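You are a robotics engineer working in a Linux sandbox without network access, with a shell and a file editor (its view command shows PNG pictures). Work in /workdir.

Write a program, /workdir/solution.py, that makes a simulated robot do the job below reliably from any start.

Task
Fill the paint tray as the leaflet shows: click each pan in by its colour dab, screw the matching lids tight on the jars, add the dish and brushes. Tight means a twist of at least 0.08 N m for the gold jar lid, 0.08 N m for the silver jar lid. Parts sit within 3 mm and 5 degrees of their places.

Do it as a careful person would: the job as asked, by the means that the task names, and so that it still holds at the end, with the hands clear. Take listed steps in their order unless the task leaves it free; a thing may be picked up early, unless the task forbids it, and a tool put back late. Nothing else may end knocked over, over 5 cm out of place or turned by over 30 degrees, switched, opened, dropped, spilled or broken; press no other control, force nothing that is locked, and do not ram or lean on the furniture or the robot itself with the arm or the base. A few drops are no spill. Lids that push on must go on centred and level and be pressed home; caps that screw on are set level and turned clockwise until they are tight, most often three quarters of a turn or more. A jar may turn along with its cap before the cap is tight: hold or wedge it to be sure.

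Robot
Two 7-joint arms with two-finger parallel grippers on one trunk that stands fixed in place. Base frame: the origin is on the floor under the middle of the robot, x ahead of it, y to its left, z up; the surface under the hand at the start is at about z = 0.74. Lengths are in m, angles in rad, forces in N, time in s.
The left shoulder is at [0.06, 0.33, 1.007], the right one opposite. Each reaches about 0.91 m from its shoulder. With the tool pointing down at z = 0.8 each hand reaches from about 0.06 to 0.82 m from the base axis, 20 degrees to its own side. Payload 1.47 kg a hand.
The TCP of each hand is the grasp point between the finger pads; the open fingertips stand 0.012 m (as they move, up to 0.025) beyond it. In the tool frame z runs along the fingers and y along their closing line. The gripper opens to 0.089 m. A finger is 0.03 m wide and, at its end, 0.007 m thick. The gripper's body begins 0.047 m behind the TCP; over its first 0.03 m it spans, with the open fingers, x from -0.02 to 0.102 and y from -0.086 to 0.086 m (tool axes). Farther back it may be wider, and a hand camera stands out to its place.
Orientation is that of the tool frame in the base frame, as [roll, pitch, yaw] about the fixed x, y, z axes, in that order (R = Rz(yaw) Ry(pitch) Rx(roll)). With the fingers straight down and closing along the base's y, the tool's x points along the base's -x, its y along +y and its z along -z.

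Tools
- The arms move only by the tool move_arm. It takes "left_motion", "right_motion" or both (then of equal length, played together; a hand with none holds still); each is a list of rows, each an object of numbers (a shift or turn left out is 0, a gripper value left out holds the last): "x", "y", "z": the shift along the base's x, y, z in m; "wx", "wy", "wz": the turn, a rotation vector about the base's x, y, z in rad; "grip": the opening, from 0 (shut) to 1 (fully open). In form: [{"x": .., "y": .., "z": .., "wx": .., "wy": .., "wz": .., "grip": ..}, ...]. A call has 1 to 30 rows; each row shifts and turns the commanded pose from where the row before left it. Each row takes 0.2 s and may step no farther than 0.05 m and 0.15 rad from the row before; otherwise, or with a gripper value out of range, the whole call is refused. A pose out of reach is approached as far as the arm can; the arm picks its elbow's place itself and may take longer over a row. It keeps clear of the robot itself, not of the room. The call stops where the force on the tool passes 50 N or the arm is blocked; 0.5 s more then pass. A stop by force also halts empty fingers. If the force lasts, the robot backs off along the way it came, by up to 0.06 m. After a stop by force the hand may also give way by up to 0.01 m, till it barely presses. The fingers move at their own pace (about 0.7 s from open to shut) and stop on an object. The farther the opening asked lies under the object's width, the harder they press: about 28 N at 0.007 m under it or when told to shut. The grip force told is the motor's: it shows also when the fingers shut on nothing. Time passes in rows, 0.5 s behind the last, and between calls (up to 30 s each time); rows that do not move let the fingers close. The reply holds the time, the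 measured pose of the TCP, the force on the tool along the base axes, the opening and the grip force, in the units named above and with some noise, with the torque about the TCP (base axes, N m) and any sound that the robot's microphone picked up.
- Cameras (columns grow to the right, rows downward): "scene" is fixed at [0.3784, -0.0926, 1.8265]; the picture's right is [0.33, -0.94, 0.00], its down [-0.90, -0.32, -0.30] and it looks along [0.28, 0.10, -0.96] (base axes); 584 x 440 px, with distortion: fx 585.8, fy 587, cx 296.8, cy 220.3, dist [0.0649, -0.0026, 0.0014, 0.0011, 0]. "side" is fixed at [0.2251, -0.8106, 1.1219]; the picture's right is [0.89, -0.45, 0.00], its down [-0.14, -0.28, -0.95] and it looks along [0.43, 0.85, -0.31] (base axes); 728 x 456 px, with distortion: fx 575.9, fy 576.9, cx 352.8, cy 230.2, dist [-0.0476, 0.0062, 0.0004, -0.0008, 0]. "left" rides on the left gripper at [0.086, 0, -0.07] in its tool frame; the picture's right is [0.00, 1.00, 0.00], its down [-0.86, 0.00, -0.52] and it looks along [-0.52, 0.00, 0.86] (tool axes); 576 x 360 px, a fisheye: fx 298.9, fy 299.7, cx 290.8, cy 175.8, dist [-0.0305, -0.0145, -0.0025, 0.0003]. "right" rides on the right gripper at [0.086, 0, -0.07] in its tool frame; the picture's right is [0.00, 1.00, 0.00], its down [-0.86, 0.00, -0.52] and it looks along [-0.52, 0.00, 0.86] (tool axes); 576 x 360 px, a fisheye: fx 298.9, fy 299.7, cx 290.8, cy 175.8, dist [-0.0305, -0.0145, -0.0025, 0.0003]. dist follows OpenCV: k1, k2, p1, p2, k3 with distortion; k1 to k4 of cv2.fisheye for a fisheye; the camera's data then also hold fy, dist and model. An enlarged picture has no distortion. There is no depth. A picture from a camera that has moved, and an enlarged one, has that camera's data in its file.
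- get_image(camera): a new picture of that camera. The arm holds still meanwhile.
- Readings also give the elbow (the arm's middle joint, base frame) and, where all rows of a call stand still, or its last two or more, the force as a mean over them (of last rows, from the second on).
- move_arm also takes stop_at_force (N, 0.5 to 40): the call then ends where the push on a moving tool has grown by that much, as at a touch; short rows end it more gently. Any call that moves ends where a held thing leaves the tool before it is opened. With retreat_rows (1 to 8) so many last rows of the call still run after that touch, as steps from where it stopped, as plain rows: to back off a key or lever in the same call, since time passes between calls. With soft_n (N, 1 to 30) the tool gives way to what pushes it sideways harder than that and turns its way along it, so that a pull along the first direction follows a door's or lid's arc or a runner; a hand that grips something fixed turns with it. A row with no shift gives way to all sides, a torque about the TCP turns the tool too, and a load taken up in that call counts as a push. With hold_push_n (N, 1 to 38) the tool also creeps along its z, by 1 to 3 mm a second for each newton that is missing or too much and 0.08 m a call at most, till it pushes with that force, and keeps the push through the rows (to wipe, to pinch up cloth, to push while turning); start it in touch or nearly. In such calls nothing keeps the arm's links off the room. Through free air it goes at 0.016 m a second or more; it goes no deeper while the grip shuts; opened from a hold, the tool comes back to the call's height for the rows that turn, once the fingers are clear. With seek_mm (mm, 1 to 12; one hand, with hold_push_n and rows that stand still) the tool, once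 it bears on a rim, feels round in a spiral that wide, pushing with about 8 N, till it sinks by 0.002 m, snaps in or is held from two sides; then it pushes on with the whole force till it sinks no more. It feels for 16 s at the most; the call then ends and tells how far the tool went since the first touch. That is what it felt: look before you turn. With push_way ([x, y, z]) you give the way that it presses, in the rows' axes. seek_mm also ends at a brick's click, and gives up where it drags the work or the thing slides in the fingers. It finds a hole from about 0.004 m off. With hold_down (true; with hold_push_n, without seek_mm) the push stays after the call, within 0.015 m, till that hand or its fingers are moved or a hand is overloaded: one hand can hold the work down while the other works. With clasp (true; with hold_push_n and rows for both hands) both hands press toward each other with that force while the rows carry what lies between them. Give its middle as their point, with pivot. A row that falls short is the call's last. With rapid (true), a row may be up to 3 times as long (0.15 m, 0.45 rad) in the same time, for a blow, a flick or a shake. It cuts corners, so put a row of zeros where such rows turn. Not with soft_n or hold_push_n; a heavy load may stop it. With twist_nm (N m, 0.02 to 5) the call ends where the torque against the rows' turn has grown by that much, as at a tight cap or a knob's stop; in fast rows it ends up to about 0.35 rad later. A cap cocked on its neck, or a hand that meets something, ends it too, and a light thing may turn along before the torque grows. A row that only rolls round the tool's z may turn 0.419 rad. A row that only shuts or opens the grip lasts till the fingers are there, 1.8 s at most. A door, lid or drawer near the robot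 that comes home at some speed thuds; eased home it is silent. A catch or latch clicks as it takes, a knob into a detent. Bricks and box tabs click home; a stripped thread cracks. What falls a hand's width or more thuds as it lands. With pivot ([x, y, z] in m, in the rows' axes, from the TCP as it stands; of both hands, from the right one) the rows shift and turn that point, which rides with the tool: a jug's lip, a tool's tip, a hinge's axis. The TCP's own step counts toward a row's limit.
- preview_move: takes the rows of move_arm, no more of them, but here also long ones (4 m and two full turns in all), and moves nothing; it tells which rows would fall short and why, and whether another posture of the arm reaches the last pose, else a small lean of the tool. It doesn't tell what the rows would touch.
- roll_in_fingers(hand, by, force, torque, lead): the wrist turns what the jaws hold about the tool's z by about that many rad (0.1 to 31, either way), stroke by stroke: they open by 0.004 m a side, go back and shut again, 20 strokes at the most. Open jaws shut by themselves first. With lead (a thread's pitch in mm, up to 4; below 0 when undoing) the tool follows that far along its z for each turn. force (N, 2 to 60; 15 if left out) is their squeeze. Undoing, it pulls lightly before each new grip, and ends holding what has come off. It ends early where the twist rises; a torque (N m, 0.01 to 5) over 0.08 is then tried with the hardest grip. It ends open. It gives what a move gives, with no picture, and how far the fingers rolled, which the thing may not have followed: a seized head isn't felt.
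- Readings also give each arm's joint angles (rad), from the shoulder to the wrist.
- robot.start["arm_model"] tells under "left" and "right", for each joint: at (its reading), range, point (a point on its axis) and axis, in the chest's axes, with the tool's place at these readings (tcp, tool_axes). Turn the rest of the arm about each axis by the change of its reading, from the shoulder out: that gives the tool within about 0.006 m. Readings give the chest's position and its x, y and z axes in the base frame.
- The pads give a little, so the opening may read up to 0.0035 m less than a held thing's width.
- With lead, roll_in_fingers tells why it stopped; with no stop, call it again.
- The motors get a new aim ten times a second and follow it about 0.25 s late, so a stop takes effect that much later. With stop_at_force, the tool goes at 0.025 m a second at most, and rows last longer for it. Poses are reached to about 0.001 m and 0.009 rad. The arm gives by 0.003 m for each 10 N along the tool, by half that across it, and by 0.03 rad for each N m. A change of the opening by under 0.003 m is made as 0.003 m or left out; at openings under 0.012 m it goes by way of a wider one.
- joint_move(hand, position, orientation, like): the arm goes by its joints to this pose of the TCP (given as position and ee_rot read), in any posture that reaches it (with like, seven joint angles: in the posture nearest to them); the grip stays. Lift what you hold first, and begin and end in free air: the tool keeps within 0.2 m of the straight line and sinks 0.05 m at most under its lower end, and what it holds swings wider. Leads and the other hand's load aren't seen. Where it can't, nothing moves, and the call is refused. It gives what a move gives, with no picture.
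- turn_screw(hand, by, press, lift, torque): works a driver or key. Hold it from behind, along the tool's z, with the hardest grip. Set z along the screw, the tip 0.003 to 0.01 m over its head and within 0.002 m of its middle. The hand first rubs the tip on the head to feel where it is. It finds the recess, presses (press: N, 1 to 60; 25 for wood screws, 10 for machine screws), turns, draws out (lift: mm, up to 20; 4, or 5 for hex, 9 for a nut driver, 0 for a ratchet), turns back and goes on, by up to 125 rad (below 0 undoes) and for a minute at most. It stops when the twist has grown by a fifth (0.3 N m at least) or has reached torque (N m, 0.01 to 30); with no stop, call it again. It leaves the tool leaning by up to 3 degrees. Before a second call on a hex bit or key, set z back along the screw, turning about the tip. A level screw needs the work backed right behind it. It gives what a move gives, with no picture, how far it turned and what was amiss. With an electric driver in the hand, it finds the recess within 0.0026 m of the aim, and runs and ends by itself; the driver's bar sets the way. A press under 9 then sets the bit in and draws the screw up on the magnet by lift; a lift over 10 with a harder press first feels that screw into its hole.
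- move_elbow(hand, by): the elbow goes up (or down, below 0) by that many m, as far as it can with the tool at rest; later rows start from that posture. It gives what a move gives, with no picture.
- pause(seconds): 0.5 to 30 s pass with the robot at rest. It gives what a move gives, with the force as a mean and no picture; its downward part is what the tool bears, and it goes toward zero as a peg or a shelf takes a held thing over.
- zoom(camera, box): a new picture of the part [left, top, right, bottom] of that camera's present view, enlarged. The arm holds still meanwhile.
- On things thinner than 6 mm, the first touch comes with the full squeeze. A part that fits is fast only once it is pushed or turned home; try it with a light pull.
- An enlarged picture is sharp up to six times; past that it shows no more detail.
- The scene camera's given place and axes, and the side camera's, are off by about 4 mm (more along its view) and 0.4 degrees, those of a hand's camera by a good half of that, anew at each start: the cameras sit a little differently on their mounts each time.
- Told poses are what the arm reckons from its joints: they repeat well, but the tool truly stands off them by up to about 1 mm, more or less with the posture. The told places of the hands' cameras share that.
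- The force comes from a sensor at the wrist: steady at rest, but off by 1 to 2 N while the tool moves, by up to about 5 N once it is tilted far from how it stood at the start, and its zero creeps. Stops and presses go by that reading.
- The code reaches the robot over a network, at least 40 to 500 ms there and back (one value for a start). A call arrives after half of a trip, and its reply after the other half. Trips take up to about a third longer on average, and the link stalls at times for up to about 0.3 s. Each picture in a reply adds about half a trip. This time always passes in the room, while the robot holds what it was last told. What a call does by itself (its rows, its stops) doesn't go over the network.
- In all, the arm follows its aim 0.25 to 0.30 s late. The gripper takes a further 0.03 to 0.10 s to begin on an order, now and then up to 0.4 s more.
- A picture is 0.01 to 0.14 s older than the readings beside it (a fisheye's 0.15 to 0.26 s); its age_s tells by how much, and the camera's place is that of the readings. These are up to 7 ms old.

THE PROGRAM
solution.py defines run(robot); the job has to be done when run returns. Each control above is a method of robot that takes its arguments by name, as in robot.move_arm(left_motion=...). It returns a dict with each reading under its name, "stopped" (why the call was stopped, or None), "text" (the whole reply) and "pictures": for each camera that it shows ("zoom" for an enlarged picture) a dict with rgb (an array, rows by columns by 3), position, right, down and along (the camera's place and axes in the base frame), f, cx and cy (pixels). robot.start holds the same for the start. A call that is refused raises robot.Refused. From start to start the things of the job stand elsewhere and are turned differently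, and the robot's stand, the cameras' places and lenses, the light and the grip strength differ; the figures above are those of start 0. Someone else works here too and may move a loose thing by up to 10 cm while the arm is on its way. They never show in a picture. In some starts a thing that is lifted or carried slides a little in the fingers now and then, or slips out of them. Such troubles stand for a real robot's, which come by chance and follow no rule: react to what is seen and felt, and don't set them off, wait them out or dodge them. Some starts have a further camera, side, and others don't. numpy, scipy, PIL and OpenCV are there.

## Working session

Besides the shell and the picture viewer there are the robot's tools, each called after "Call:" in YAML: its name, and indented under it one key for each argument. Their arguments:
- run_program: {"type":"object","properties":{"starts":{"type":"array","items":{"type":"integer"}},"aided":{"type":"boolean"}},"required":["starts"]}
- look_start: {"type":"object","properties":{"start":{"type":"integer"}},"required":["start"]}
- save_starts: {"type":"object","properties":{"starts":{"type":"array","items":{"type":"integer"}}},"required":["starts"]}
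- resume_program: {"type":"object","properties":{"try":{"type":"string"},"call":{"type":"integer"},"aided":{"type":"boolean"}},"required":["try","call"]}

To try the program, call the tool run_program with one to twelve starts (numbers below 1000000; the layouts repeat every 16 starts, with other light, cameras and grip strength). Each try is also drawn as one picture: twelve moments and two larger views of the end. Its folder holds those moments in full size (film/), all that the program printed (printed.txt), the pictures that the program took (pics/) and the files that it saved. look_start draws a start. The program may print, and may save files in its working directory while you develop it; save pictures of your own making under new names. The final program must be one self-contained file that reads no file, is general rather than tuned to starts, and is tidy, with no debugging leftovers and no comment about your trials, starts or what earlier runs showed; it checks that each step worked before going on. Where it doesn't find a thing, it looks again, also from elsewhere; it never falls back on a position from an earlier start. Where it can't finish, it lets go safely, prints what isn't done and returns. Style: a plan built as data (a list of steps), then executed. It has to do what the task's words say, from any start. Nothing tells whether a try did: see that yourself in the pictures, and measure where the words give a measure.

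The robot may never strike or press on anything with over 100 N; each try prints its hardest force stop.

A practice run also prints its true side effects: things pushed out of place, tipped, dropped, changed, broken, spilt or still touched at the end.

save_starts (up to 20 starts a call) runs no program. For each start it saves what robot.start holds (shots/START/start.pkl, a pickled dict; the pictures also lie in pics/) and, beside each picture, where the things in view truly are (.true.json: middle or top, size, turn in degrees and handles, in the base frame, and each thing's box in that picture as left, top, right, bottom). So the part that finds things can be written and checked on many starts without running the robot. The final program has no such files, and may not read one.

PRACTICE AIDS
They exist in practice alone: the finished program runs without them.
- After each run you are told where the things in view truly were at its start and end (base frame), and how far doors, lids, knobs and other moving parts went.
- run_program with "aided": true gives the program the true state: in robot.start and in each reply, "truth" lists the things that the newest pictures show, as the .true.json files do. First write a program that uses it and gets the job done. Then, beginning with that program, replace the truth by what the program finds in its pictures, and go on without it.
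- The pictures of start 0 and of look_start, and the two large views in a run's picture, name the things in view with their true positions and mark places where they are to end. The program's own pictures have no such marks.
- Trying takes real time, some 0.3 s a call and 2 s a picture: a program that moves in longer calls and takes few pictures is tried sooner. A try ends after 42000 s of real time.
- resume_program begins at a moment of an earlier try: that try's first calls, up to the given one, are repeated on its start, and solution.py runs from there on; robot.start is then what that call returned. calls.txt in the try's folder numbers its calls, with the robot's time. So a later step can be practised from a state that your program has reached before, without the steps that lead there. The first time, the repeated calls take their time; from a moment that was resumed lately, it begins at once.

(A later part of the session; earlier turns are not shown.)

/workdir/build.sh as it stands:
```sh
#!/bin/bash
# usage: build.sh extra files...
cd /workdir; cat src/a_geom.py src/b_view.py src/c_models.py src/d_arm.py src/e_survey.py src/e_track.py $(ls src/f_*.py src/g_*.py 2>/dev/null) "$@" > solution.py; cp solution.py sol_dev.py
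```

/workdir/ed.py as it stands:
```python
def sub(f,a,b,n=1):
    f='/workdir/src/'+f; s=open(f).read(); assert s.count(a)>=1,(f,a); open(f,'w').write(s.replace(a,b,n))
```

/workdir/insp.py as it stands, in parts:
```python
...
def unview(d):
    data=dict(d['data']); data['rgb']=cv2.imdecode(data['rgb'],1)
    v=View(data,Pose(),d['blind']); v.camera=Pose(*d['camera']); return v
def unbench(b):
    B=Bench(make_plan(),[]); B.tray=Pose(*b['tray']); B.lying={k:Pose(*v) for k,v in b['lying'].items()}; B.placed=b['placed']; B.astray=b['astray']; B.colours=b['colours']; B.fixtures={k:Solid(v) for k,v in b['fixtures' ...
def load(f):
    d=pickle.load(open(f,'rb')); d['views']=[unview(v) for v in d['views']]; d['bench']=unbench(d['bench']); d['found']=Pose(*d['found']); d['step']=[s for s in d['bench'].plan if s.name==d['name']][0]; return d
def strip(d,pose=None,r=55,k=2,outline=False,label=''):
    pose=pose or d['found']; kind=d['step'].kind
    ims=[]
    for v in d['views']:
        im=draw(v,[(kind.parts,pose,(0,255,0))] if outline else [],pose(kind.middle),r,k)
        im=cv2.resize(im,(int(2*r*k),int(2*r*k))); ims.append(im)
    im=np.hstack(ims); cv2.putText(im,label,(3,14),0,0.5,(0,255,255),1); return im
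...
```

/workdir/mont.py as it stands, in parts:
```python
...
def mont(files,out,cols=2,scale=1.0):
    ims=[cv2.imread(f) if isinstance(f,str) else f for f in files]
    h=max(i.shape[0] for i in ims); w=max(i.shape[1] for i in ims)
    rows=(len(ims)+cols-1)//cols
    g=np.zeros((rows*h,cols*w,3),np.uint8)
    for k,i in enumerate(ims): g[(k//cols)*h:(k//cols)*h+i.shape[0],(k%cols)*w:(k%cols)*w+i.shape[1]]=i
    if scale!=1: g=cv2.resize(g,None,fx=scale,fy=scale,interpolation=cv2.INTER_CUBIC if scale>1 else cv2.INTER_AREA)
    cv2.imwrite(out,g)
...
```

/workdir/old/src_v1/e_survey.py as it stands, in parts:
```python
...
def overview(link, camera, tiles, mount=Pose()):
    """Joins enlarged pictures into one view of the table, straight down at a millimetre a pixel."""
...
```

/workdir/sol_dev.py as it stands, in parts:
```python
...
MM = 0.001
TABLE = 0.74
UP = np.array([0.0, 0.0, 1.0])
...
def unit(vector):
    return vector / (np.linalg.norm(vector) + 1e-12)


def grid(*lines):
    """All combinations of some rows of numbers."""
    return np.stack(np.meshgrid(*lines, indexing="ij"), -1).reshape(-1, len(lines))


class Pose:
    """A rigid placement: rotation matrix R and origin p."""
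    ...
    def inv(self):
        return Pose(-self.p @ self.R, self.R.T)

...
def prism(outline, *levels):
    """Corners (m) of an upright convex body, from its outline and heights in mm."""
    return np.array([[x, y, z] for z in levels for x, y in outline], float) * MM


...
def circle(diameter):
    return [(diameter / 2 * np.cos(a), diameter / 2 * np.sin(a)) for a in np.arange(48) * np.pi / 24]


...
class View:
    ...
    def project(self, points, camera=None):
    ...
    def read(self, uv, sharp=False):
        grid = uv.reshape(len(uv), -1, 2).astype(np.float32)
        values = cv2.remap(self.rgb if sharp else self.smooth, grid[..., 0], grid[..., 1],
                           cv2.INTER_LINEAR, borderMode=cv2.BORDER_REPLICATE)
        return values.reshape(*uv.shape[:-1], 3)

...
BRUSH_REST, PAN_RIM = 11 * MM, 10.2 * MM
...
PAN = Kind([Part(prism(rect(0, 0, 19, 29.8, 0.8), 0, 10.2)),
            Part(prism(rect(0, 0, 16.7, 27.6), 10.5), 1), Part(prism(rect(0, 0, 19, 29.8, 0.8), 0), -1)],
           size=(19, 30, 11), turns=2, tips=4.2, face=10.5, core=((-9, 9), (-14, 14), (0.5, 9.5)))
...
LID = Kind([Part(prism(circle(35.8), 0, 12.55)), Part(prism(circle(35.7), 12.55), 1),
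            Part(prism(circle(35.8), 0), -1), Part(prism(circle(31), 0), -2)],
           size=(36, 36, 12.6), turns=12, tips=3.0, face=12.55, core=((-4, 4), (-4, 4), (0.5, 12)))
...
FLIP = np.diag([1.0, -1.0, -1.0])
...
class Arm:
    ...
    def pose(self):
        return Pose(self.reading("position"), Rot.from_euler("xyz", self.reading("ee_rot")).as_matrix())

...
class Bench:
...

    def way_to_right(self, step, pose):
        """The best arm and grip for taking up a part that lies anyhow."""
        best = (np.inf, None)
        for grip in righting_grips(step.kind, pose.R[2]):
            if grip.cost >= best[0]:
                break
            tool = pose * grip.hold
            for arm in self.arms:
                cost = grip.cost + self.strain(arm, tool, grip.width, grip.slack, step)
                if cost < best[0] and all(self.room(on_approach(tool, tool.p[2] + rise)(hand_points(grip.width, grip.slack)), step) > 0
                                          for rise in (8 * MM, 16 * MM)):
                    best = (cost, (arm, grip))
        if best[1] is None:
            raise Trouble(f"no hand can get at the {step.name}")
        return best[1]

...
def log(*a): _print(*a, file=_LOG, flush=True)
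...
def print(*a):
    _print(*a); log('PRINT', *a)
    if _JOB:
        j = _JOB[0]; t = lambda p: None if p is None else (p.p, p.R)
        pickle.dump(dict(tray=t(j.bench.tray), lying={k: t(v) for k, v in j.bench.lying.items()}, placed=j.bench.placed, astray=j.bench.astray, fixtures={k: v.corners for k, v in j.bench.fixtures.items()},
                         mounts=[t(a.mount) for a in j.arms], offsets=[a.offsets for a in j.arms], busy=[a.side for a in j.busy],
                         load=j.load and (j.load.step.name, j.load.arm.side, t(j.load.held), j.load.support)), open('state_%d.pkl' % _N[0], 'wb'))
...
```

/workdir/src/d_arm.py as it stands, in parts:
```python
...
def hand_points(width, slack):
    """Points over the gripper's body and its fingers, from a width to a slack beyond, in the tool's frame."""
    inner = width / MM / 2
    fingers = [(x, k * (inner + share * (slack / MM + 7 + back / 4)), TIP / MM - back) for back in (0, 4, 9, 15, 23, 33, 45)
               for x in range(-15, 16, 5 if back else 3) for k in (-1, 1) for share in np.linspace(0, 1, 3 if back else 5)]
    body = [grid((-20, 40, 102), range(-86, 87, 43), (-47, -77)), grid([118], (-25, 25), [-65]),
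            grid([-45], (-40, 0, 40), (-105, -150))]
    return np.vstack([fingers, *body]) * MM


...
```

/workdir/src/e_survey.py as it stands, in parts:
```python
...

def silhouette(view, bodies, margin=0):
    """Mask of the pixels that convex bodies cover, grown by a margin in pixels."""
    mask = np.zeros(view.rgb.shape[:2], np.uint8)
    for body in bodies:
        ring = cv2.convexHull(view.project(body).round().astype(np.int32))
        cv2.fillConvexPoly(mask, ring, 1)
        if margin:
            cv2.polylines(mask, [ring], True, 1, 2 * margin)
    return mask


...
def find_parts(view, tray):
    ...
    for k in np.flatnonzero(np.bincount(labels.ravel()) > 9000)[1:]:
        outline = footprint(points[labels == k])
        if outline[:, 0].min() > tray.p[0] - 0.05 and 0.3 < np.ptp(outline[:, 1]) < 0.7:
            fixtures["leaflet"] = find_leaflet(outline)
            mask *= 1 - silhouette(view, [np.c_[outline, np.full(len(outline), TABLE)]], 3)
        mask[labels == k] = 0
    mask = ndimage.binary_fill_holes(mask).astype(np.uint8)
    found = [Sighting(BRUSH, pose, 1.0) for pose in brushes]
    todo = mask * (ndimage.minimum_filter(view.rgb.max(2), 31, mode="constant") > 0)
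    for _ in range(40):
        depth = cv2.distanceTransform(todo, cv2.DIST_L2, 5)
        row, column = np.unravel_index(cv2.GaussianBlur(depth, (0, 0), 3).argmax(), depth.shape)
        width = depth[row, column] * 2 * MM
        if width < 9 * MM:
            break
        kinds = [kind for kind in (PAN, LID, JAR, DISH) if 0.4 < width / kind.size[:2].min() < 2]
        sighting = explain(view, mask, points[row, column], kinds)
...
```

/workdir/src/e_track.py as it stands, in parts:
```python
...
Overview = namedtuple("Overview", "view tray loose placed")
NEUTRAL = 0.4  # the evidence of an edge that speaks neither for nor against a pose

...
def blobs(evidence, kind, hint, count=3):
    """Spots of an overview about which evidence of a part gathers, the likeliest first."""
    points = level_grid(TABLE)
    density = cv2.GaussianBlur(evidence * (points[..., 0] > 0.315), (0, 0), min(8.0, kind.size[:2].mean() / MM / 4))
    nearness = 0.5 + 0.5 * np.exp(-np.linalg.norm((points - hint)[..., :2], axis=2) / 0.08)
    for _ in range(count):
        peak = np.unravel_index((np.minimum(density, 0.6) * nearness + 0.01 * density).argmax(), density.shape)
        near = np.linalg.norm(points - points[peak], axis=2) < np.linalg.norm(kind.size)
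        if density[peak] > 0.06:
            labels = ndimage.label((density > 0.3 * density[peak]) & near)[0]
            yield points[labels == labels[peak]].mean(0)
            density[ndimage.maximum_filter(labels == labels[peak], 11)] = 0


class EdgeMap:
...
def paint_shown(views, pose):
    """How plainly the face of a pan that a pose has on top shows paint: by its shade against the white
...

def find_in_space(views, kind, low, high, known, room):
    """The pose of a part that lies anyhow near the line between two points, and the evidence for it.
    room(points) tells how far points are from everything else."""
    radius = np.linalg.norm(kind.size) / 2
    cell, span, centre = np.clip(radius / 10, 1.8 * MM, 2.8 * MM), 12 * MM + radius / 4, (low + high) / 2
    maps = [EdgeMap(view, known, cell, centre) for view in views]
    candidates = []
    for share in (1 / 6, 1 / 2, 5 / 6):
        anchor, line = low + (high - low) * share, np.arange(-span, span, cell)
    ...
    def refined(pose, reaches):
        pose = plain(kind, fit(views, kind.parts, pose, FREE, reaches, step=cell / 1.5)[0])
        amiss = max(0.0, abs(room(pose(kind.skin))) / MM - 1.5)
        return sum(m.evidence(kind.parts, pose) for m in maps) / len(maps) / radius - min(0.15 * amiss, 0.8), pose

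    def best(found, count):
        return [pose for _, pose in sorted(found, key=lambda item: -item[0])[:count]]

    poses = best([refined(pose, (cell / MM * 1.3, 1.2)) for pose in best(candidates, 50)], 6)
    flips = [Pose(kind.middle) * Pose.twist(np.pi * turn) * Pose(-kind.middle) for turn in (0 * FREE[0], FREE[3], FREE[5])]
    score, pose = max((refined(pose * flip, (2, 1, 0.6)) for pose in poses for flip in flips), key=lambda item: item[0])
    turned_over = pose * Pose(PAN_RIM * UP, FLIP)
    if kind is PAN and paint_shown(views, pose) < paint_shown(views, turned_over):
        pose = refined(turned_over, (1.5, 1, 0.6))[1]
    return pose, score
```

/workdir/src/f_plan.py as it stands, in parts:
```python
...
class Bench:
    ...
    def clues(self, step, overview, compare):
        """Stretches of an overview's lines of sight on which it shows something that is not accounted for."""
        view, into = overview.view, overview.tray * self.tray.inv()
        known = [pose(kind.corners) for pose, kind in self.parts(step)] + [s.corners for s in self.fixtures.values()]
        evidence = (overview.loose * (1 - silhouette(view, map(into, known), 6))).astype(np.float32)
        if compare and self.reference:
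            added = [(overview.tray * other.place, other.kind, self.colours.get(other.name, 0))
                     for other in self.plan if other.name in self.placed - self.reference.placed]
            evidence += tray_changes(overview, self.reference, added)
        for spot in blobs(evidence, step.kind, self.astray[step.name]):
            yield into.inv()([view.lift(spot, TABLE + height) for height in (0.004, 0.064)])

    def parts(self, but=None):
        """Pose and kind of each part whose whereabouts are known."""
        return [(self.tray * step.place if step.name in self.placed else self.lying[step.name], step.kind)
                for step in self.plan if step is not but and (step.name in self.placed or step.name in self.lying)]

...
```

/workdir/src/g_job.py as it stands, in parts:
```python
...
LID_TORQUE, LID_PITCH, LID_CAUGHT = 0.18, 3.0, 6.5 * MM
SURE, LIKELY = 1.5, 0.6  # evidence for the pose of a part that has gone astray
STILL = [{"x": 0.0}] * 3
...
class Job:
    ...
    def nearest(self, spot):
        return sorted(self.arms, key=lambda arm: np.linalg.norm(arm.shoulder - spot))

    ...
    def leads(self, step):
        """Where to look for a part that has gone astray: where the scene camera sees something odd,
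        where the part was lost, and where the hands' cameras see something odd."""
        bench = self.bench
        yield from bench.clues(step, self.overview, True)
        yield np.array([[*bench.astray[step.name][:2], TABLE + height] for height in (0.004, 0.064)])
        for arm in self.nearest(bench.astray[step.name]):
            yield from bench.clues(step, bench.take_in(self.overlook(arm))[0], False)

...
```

```bash
cd /workdir; awk '/PERFORM gold jar/{f=1} f' runs/029_start17/log.txt | grep -E "^(PERFORM|inspect|clues|way_to_right|DROP|PRINT|FASTEN|TAKE)" | sed -E 's/way_to_right/wtr/' | grep -v "^TAKE.*rest<" | cut -c1-150
```

```text
PERFORM gold jar
TAKE gold jar right grip<0.0 0.0 37.3|0.0 180.0> w38 c0.0 rest
DROP place
PRINT gold jar: dropped on purpose (place)
PERFORM gold jar
clues [[631.0, -141.0], [312.0, 585.0], [853.0, -766.0]] hint [ 623. -152.  828.]
inspect gold jar -> (<624.2 -146.7 755.8|-179.1 0.2> 2.9349) [16s]
PERFORM silver jar
TAKE silver jar right grip<0.0 0.0 37.3|-90.0 180.0> w38 c0.0 rest
DROP tray
PRINT silver jar: dropped on purpose (tray)
PERFORM silver jar
clues [[581.0, -238.0], [313.0, 585.0], [311.0, 653.0]] hint [ 625. -210.  845.]
inspect silver jar -> (<575.9 -238.2 762.6|-101.7 4.5> 4.1714) [17s]
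wtr silver jar -> (right grip<0.0 0.2 32.7|90.0 178.6> w38 c0.3 rest<0.2 0.0 32.7|0.0 178.6>) 
clues [[491.0, -321.0], [315.0, 584.0], [313.0, 652.0]] hint [ 490. -320.  757.]
inspect silver jar -> (<490.5 -320.0 739.0|91.3 0.3> 5.3139) [16s]
TAKE silver jar right grip<0.0 0.0 37.3|-90.0 180.0> w38 c0.0 rest
PRINT silver jar: the silver jar is not where it was
PERFORM silver jar
TAKE silver jar right grip<0.0 0.0 37.3|0.0 180.0> w38 c0.0 rest
PERFORM gold lid
TAKE gold lid right grip<0.0 0.0 27.8|0.0 180.0> w36 c0.0 rest
DROP tray
PRINT gold lid: dropped on purpose (tray)
PERFORM gold lid
clues [[589.0, -303.0], [313.0, 579.0], [312.0, 647.0]] hint [ 609. -194.  834.]
inspect gold lid -> (<590.3 -301.9 752.5|-73.6 173.5> 3.4267) [12s]
wtr gold lid -> (left grip<-10.7 0.0 -15.9|-0.0 52.4> w36 c11.8 rest<21.3 0.0 30.8|0.0 146.9>) 
clues [[412.0, -227.0], [314.0, 579.0], [856.0, -765.0]] hint [ 409. -219.  761.]
inspect gold lid -> (<418.5 -224.8 757.7|-137.0 88.1> 4.6104) [12s]
wtr gold lid -> (left grip<-14.5 -0.0 18.6|0.0 114.8> w36 c2.9 rest<-7.7 0.0 30.8|0.0 140.6>) 
clues [[411.0, -219.0], [313.0, 579.0], [312.0, 646.0]] hint [ 411. -219.  753.]
inspect gold lid -> (<411.6 -218.3 752.1|-101.5 179.6> 6.3982) [12s]
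wtr gold lid -> (right grip<-4.9 8.4 -15.6|-60.0 57.5> w36 c12.3 rest<21.1 0.0 30.4|0.0 152.1>) 
clues [[412.0, -221.0], [314.0, 579.0], [313.0, 647.0]] hint [ 409. -220.  759.]
inspect gold lid -> (<406.4 -223.9 757.3|17.0 87.3> 3.4427) [11s]
wtr gold lid -> (right grip<-14.4 -0.0 18.8|0.0 115.6> w36 c2.9 rest<-7.5 0.0 31.0|0.0 141.4>) 
clues [[408.0, -224.0], [313.0, 579.0], [852.0, -767.0]] hint [ 409. -220.  753.]
inspect gold lid -> (<409.6 -223.1 752.5|144.3 179.8> 6.8870) [11s]
wtr gold lid -> (right grip<-0.0 -12.4 -14.8|90.0 57.3> w36 c11.8 rest<21.1 0.0 30.5|0.0 147.3>) 
PRINT gold lid: the gold lid will not lie upright
PERFORM gold lid
clues [[414.0, -217.0], [313.0, 579.0], [853.0, -767.0]] hint [ 410. -219.  759.]
inspect gold lid -> (<418.5 -222.6 757.0|-62.2 91.1> 3.4780) [11s]
wtr gold lid -> (right grip<-12.0 0.0 25.1|180.0 146.2> w36 c2.2 rest<8.0 0.0 30.5|0.0 157.7>) 
clues [[407.0, -218.0], [313.0, 579.0], [312.0, 647.0]] hint [ 408. -219.  750.]
inspect gold lid -> (<409.2 -217.9 738.8|-126.3 2.2> 4.1095) [13s]
TAKE gold lid right grip<0.0 0.0 27.8|150.0 180.0> w36 c0.0 rest
PERFORM silver lid
TAKE silver lid right grip<0.0 0.0 27.8|0.0 180.0> w36 c0.0 rest
DROP tray
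PRINT silver lid: dropped on purpose (tray)
PERFORM silver lid
clues [[615.0, -306.0], [313.0, 579.0], [853.0, -767.0]] hint [ 625. -210.  837.]
inspect silver lid -> (<615.3 -304.7 752.3|152.9 179.8> 6.8563) [13s]
wtr silver lid -> (right grip<-4.9 -8.4 -15.7|60.0 57.4> w36 c12.3 rest<21.1 0.0 30.4|0.0 152.0>) 
clues [[613.0, -323.0], [313.0, 578.0], [311.0, 646.0]] hint [ 608. -319.  759.]
inspect silver lid -> (<603.1 -321.9 756.5|0.1 87.3> 4.0583) [12s]
wtr silver lid -> (right grip<-14.4 -0.0 18.8|0.0 115.6> w36 c2.9 rest<-7.5 0.0 31.0|0.0 141.4>) 
clues [[606.0, -323.0], [312.0, 581.0], [310.0, 648.0]] hint [ 610. -320.  753.]
inspect silver lid -> (<607.6 -324.4 752.2|159.7 179.4> 6.5428) [15s]
wtr silver lid -> (right grip<4.8 -8.3 -15.7|120.0 57.0> w36 c12.3 rest<21.2 0.0 30.5|0.0 151.6>) 
clues [[615.0, -320.0], [853.0, -768.0], [314.0, 578.0]] hint [ 611. -320.  760.]
inspect silver lid -> (<605.3 -318.7 756.9|0.5 87.5> 3.9880) [12s]
wtr silver lid -> (right grip<-14.4 -0.0 18.7|0.0 115.4> w36 c2.9 rest<-7.6 0.0 30.9|0.0 141.2>) 
clues [[607.0, -325.0], [853.0, -767.0], [315.0, 580.0]] hint [ 610. -320.  752.]
inspect silver lid -> (<607.4 -324.8 752.4|-141.8 179.9> 6.8166) [12s]
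wtr silver lid -> (right grip<12.3 0.0 -14.8|-180.0 57.2> w36 c11.8 rest<21.1 0.0 30.5|0.0 147.2>) 
PRINT silver lid: the silver lid will not lie upright
PERFORM silver lid
clues [[614.0, -325.0], [313.0, 579.0], [312.0, 646.0]] hint [ 611. -322.  759.]
inspect silver lid -> (<612.3 -329.2 756.9|100.9 89.5> 3.6937) [12s]
wtr silver lid -> (left grip<-11.5 0.0 25.4|180.0 147.8> w36 c2.2 rest<7.5 0.0 30.7|0.0 159.3>) 
PRINT silver lid: a finger met something at the silver lid
PERFORM silver lid
clues [[614.0, -323.0], [310.0, 580.0], [309.0, 648.0]] hint [ 611. -323.  757.]
inspect silver lid -> (<612.4 -328.8 756.4|99.6 88.2> 3.7930) [14s]
wtr silver lid -> (right grip<-16.3 0.0 22.5|180.0 149.1> w36 c2.4 rest<12.7 0.0 29.9|0.0 160.6>) 
PRINT silver lid: a finger met something at the silver lid
PERFORM dish
TAKE dish right grip<0.0 0.0 31.3|0.0 180.0> w44 c0.0 rest
DROP place
PRINT dish: dropped on purpose (place)
PERFORM dish
clues [[613.0, -325.0], [315.0, 591.0], [855.0, -766.0]] hint [ 536. -191.  838.]
inspect dish -> (<619.8 -329.9 803.9|-145.3 87.7> -2.0914) [18s]
inspect dish -> (<291.8 557.3 769.7|-177.9 105.2> -1.0278) [23s]
inspect dish -> (<831.5 -762.0 761.4|-0.4 101.8> -0.0949) [26s]
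inspect dish -> (<536.4 -192.8 755.7|90.7 0.4> 1.6842) [26s]
PERFORM first brush
TAKE first brush right grip<0.0 0.0 27.3|180.0 180.0> w10 c0.0 rest
DROP tray
PRINT first brush: dropped on purpose (tray)
PERFORM first brush
clues [[571.0, -129.0], [614.0, -325.0], [315.0, 605.0]] hint [536. -66. 836.]
inspect first brush -> (<565.8 -139.7 762.3|-88.3 8.2> 1.4342) [16s]
inspect first brush -> (<636.1 -333.4 771.8|-20.4 6.0> -1.2686) [21s]
inspect first brush -> (<345.7 554.4 735.3|179.7 0.1> -0.0414) [21s]
wtr first brush -> (right grip<-3.7 0.0 27.8|180.0 176.7> w10 c0.3 rest<3.7 0.0 27.9|0.0 176.7>) 
clues [[390.0, -111.0], [614.0, -325.0], [314.0, 605.0]] hint [ 390. -120.  744.]
inspect first brush -> (<389.6 -119.0 739.2|-101.8 0.5> 2.5519) [17s]
TAKE first brush left grip<0.0 0.0 27.3|0.0 180.0> w10 c0.0 rest
PERFORM second brush
TAKE second brush right grip<0.0 0.0 27.3|180.0 180.0> w10 c0.0 rest
DROP tray
PRINT second brush: dropped on purpose (tray)
PERFORM second brush
clues [[548.0, -97.0], [614.0, -325.0], [314.0, 605.0]] hint [509. -70. 835.]
inspect second brush -> (<544.0 -122.7 765.7|-91.5 7.8> 1.4604) [16s]
inspect second brush -> (<638.1 -322.9 779.2|-179.5 18.1> -1.4676) [20s]
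inspect second brush -> (<295.9 554.2 734.3|179.6 0.2> -0.2382) [20s]
wtr second brush -> (right grip<23.0 -0.0 27.6|180.0 160.8> w10 c2.3 rest<-21.1 0.0 34.7|0.0 165.4>) 
clues [[390.0, -92.0], [613.0, -325.0], [314.0, 605.0]] hint [390. -99. 745.]
inspect second brush -> (<389.8 -99.7 739.2|-99.6 0.3> 2.5542) [15s]
TAKE second brush left grip<0.0 0.0 27.3|0.0 180.0> w10 c0.0 rest
PRINT Not done: silver lid
```

```bash
cd /workdir && n=$(ls runs/029_start17 | grep -c insp); echo $n; python insp.py 029 3 100 0.78 $(seq 0 $((n-1)))
```

```text
29
```

View /workdir/v/a.png

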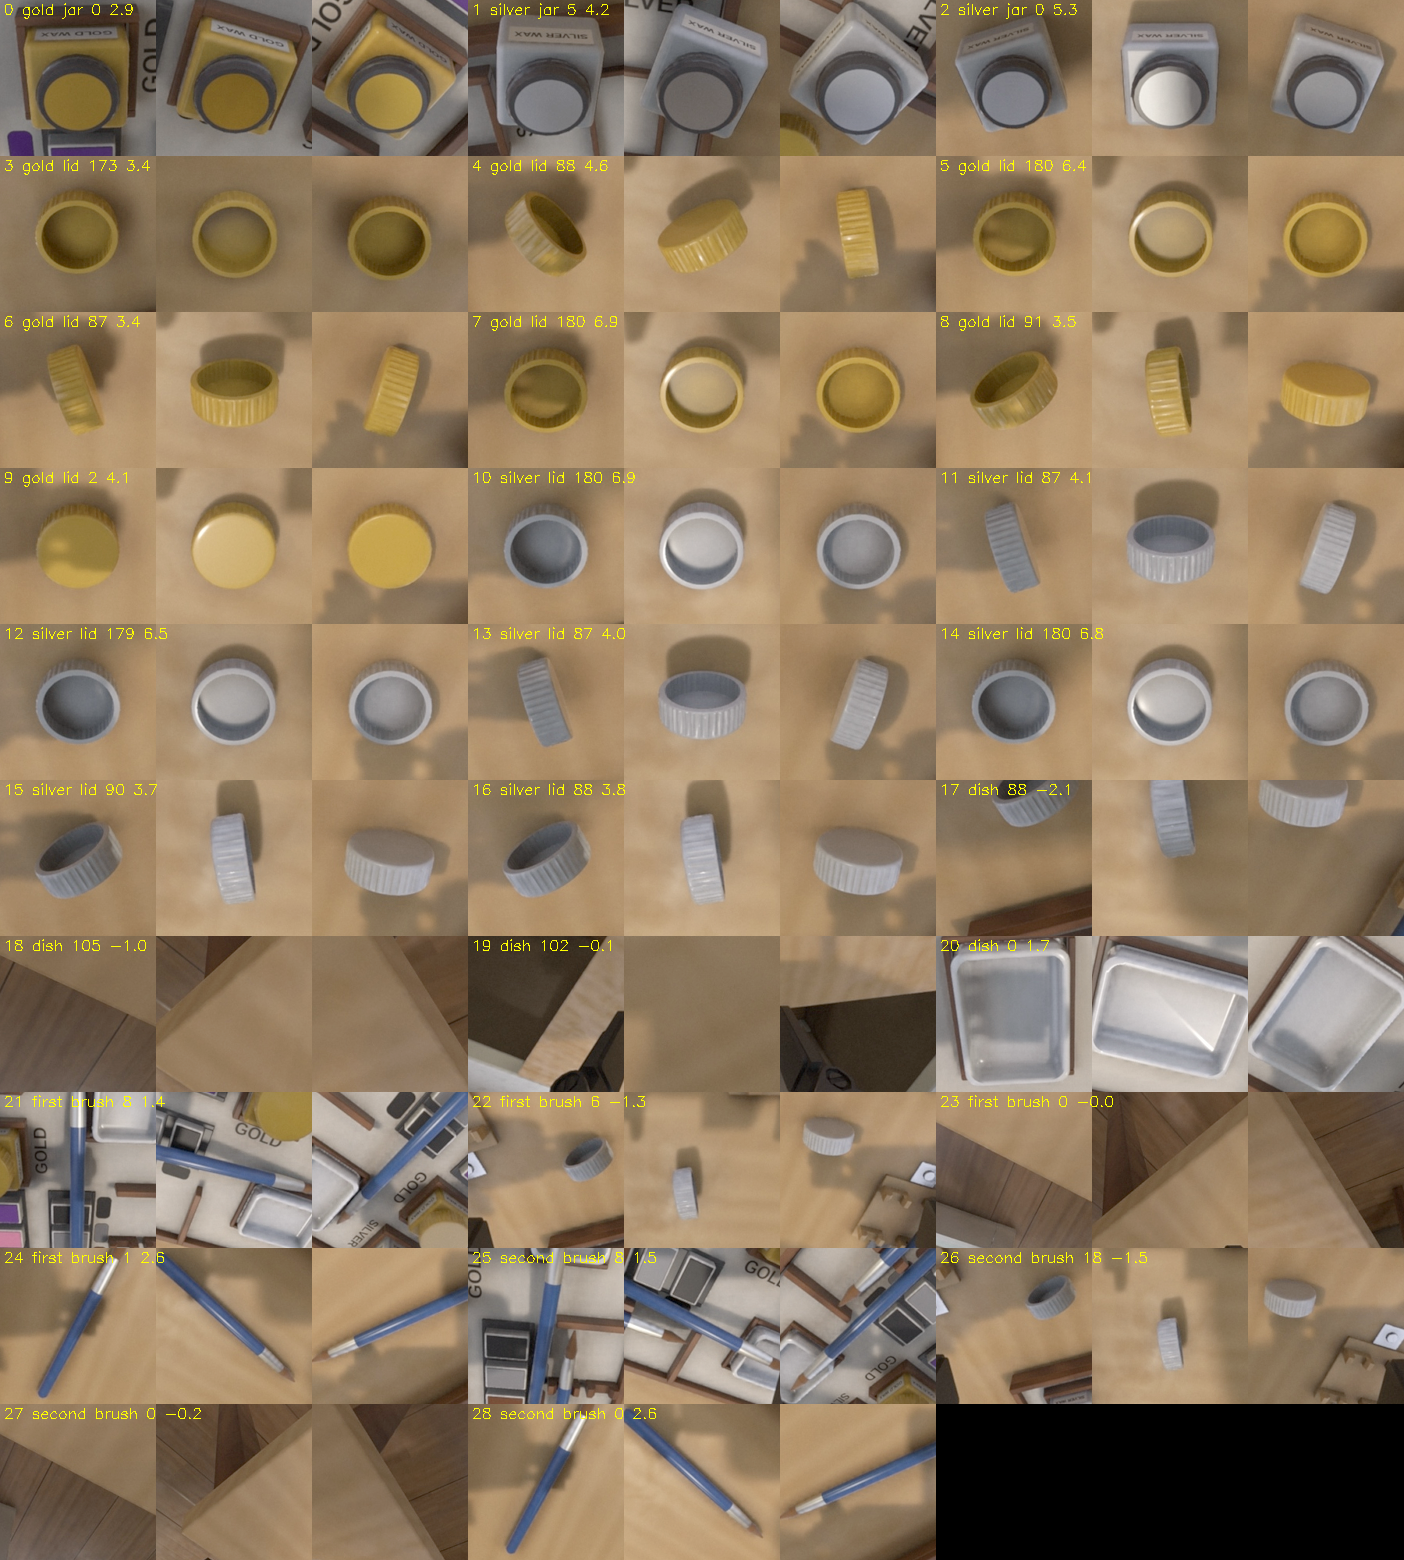

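```bash
cd /workdir && L=runs/029_start17/log.txt; grep -n -B7 -E "PRINT silver lid: a finger" $L | grep -vE "pic |^--" | sed -E 's/ +/ /g; s/move //; s/\((left|right) hand\)//' | cut -c1-200; cat > t5.py <<'EOF'
from insp import *
fs=sorted(glob.glob('runs/029*/insp_*.pkl'))
def hollow(views,pose):
    out=[]
    for view in views:
        c=-unit(pose.inv()(view.camera.p))[2]
        if c>0.12:
            rim,inside=(np.log(view.read(view.project(pose(prism(circle(d),0))),True)+20) for d in (33.4,27))
            out.append('%.2f/%.2f/%.2f'%(c,np.abs(rim-inside).mean(),np.median(np.abs(rim-inside))))
    return ' '.join(out)
ims=[]
for i in range(3,17):
    d=load(fs[i]); p=d['found']; q=p*Pose(12.55*MM*UP,FLIP)
    print(i,'%3.0f'%np.degrees(p.lean),hollow(d['views'],p),'|',hollow(d['views'],q))
    if i in(6,15,16): ims.append(strip(d,p,r=80,k=2.2,outline=True))
mont(ims,'v/a.png',1,1)
EOF
python t5.py
```

```text
1308- c885 1641.4 r n=17 [0.2204, -0.5202, 1.0752] [0.501 0.004] F [0.0, 0.0, -0.2] w 0.0888 0.0 j7 -1.7 el 1.23
1309- c886 1642.9 l n=4 [0.2206, 0.5187, 0.9343] [-0.498 0.005] F [0.3, 0.6, 0.4] w 0.0479 0.1 j7 -1.7 el 1.23
1310- c887 1645.7 l n=10 [0.4795, 0.263, 0.9344] [-0.501 0.002] F [0.3, 0.8, 0.3] w 0.0479 0.1 j7 -0.9 el 1.25
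1311- c888 1649.3 join l n=0 posit=[0.48, 0.26408000000000004, 0.9348000000000001] orien=[3.141592653589793, 0.0, 0.0] like=[0.0, 0.0, 0.0, 2.0, 0.0, 1.1, 0.0] [0.4801, 0.2636, 0.9349] [-0. 0.003] F [
1312- c889 1653.7 l n=17 [0.6073, -0.304, 0.8264] [-1.377 1.002] F [1.3, 1.4, -0.6] w 0.0429 0.0 j7 -1.3 el 1.06
1313- c890 1654.7 l n=2 [0.6072, -0.3039, 0.8268] [-1.377 1.002] F [0.8, 0.9, 0.0] w 0.0429 0.0 j7 -1.3 el 1.06
1314- c891 1658.2 l n=15 stop_=4 [0.6081, -0.3046, 0.7836] [-1.385 1. ] F [0.8, 0.4, 0.3] w 0.0429 0.0 j7 -1.4 el 1.02 stop 14 : FORCE
1315:PRINT silver lid: a finger met something at the silver lid
1347-RIGHT silver lid <612.4 -328.8 756.4|99.6 88.2>
1348-way_to_right silver lid -> (right grip<-16.3 0.0 22.5|180.0 149.1> w36 c2.4 rest<12.7 0.0 29.9|0.0 160.6>) 
1349-free_spot silver lid -> <610.0 -320.0 740.0|1.0 0.0> 
1350-TAKE silver lid right grip<-16.3 0.0 22.5|180.0 149.1> w36 c2.4 rest<12.7 0.0 29.9|0.0 160.6>
1351- c915 1705.8 r n=26 [0.6085, -0.3059, 0.8267] [-1.409 1.002] F [0.2, 0.4, -0.3] w 0.0432 0.1 j7 2.4 el 1.21
1352- c916 1706.8 r n=2 [0.6085, -0.3058, 0.8266] [-1.408 1. ] F [0.4, 0.3, -0.5] w 0.0432 0.1 j7 2.3 el 1.21
1353- c917 1710.2 r n=14 stop_=4 [0.6093, -0.3061, 0.7838] [-1.402 0.997] F [-0.2, 0.0, 0.5] w 0.0432 0.1 j7 2.4 el 1.19 stop 13 : FORCE
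1354:PRINT silver lid: a finger met something at the silver lid
3 173 0.93/0.56/0.49 0.91/0.44/0.44 0.84/0.44/0.36 | 
4  88 0.35/0.08/0.06 | 0.34/0.46/0.42
5 180 0.89/0.50/0.44 0.90/0.54/0.61 0.89/0.49/0.45 | 
6  87  | 0.47/0.36/0.37
7 180 0.89/0.49/0.41 0.90/0.54/0.59 0.90/0.49/0.46 | 
8  91 0.39/0.34/0.31 | 0.41/0.09/0.06
9   2  | 0.91/0.05/0.04 0.88/0.10/0.06 0.89/0.05/0.03
10 180 0.89/0.63/0.68 0.90/0.47/0.54 0.90/0.48/0.51 | 
11  87  | 0.47/0.33/0.32
12 179 0.89/0.64/0.63 0.90/0.48/0.52 0.89/0.46/0.47 | 
13  87  | 0.47/0.33/0.34
14 180 0.89/0.63/0.66 0.90/0.45/0.38 0.89/0.47/0.50 | 
15  90 0.37/0.39/0.37 | 0.43/0.08/0.07
16  88 0.34/0.35/0.31 | 0.45/0.10/0.07
```

View /workdir/v/a.png

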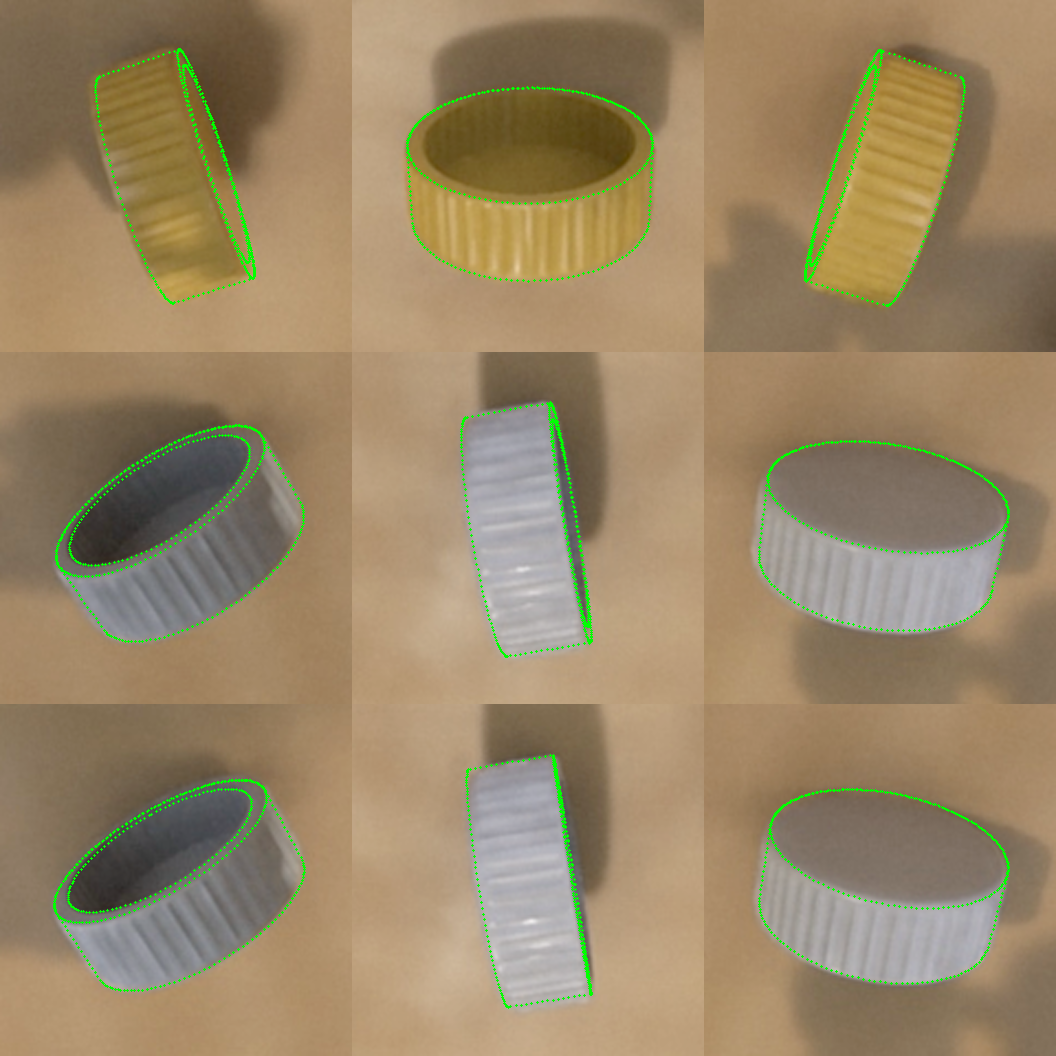

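```bash
cd /workdir && python - <<'EOF'
from ed import sub
sub('e_track.py','''def find_in_space(''','''def hollow_shown(views, pose):
    """How plainly the face of a lid that a pose has underneath shows a rim round a hollow."""
    signs, weights = [0.18], [0.02]
    for view in views:
        facing = -unit(pose.inv()(view.camera.p))[2]
        if facing > 0.15:
            rim, inside = (view.read(view.project(pose(prism(circle(diameter), 0))), sharp=True) for diameter in (33.4, 27))
            signs.append(np.median(np.abs(np.log((rim + 20) / (inside + 20)))))
            weights.append(facing ** 2)
    return np.average(signs, weights=weights)


def find_in_space(''')
sub('e_track.py','''    turned_over = pose * Pose(PAN_RIM * UP, FLIP)
    if kind is PAN and paint_shown(views, pose) < paint_shown(views, turned_over):
        pose = refined(turned_over, (1.5, 1, 0.6))[1]
''','''    shown = {PAN: paint_shown, LID: hollow_shown}.get(kind)
    turned_over = pose * Pose(kind.parts[0].corners[:, 2].max() * UP, FLIP)
    if shown and shown(views, pose) < shown(views, turned_over):
        pose = refined(turned_over, (1.5, 1, 0.6))[1]
''')
sub('d_arm.py','''    body = [grid((-20, 40, 102), range(-86, 87, 43), (-47, -77)), grid([118], (-25, 25), [-65]),
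            grid([-45], (-40, 0, 40), (-105, -150))]''','''    body = [grid((-20, 10, 40, 70, 102), np.linspace(-86, 86, 9), (-47, -77)), grid([118], (-25, 0, 25), [-65]),
            grid([-47], range(-45, 46, 18), range(-77, -180, -20))]''')
sub('g_job.py','SURE, LIKELY = 1.5, 0.6','SURE, LIKELY = 1.2, 0.5')
sub('e_track.py','evidence * (points[..., 0] > 0.315)','evidence')
sub('f_plan.py','''        evidence = (overview.loose * (1 - silhouette(view, map(into, known), 6))).astype(np.float32)
''','''        evidence = overview.loose & ~silhouette(view, map(into, known), 6).astype(bool)
        evidence = (evidence & ~ndimage.binary_propagation(fringe(view), mask=evidence)).astype(np.float32)
''')
sub('e_survey.py','''def silhouette(''','''def fringe(view):
    """Where an overview ends."""
    return ndimage.minimum_filter(view.rgb.max(2), 31, mode="constant") == 0


def silhouette(''')
sub('e_survey.py','''mask * (ndimage.minimum_filter(view.rgb.max(2), 31, mode="constant") > 0)''','''mask * ~fringe(view)''')
EOF
cat > clue.py <<'EOF'
from insp import *
def loadc(f):
    d=pickle.load(open(f,'rb')); B=unbench(d['bench'])
    ov=lambda o: o and Overview(unview(o['view']),Pose(*o['tray']),cv2.imdecode(o['loose'],0),o['placed'])
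    B.reference=ov(d['ref']); return B,[s for s in B.plan if s.name==d['name']][0],ov(d['now']),d['compare']
if __name__=='__main__':
    fs=sorted(glob.glob('runs/%s*/clue_*.pkl'%sys.argv[1]))
    for i in (map(int,sys.argv[2:]) if sys.argv[2:] else range(len(fs))):
        B,s,o,c=loadc(fs[i]); print(i,s.name,[np.round(l[0]/MM)[:2].tolist() for l in B.clues(s,o,c)])
EOF
python clue.py 029 0 1 2 3 10 17 18 19 20; python clue.py 028 0 13 17 49 56 61 64 92 96
```

```text
0 gold jar [[631.0, -141.0], [343.0, 549.0], [772.0, -749.0]]
1 silver jar [[581.0, -238.0], [344.0, 549.0], [594.0, -223.0]]
2 silver jar [[491.0, -321.0], [482.0, -325.0], [770.0, -751.0]]
3 gold lid [[589.0, -303.0], [345.0, 549.0], [772.0, -749.0]]
10 silver lid [[615.0, -306.0], [769.0, -750.0], [676.0, -756.0]]
17 dish [[613.0, -325.0], [543.0, -186.0], [767.0, -750.0]]
18 first brush [[571.0, -129.0], [614.0, -325.0], [345.0, 548.0]]
19 first brush [[390.0, -111.0], [614.0, -325.0], [769.0, -750.0]]
20 second brush [[548.0, -97.0], [614.0, -325.0], [517.0, -62.0]]
0 white pan [[637.0, 83.0], [765.0, -749.0], [344.0, 550.0]]
13 yellow pan [[545.0, 112.0], [402.0, -109.0], [764.0, -750.0]]
17 red pan [[629.0, -38.0], [402.0, -109.0], [767.0, -749.0]]
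49 purple pan [[630.0, -93.0], [402.0, -110.0], [475.0, 158.0]]
56 teal pan [[573.0, 12.0], [475.0, 158.0], [402.0, -109.0]]
61 green pan [[586.0, -17.0], [401.0, -110.0], [474.0, 158.0]]
64 brown pan [[402.0, -109.0], [475.0, 159.0], [592.0, 54.0]]
92 grey pan [[557.0, 109.0], [475.0, 158.0], [412.0, -61.0]]
96 black pan [[564.0, -94.0], [411.0, -60.0], [474.0, 159.0]]
```

```bash
cd /workdir && python - <<'EOF'
from clue import *
fs=sorted(glob.glob('runs/029*/clue_*.pkl'))
B,s,o,c=loadc(fs[18]); im=np.clip(o.view.rgb,0,255).astype(np.uint8)[:,:,::-1].copy()
im[o.loose>0]=im[o.loose>0]//2+np.array([0,110,0],np.uint8)
cv2.imwrite('v/a.png',cv2.resize(im,None,fx=0.8,fy=0.8,interpolation=cv2.INTER_AREA))
EOF
```

```text
(no output)
```

View /workdir/v/a.png

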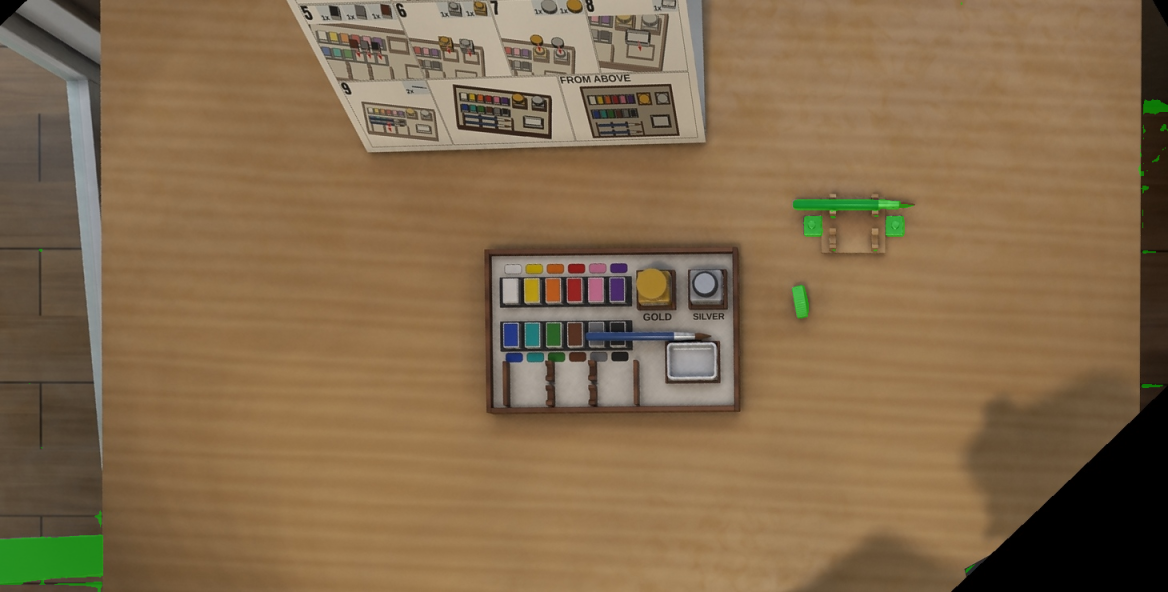

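```bash
cd /workdir && python - <<'EOF'
from ed import sub
sub('g_job.py','''        bench = self.bench
        yield from bench.clues(step, self.overview, True)
        yield np.array([[*bench.astray[step.name][:2], TABLE + height] for height in (0.004, 0.064)])
        for arm in self.nearest(bench.astray[step.name]):
''','''        bench, lost = self.bench, self.bench.astray[step.name]
        lines = [*bench.clues(step, self.overview, True), np.array([[*lost[:2], TABLE + height] for height in SEARCH_HEIGHTS])]
        yield from sorted(lines, key=lambda line: np.linalg.norm(line[0] - lost) > 0.35)
        for arm in self.nearest(lost):
''')
sub('f_plan.py','for height in (0.004, 0.064)','for height in SEARCH_HEIGHTS')
sub('e_track.py','''NEUTRAL = 0.4''','''SEARCH_HEIGHTS = (0.004, 0.064)  # between which the middle of such a part may lie
NEUTRAL = 0.4''')
EOF
./build.sh src/devlog.py
```

```text
(no output)
```

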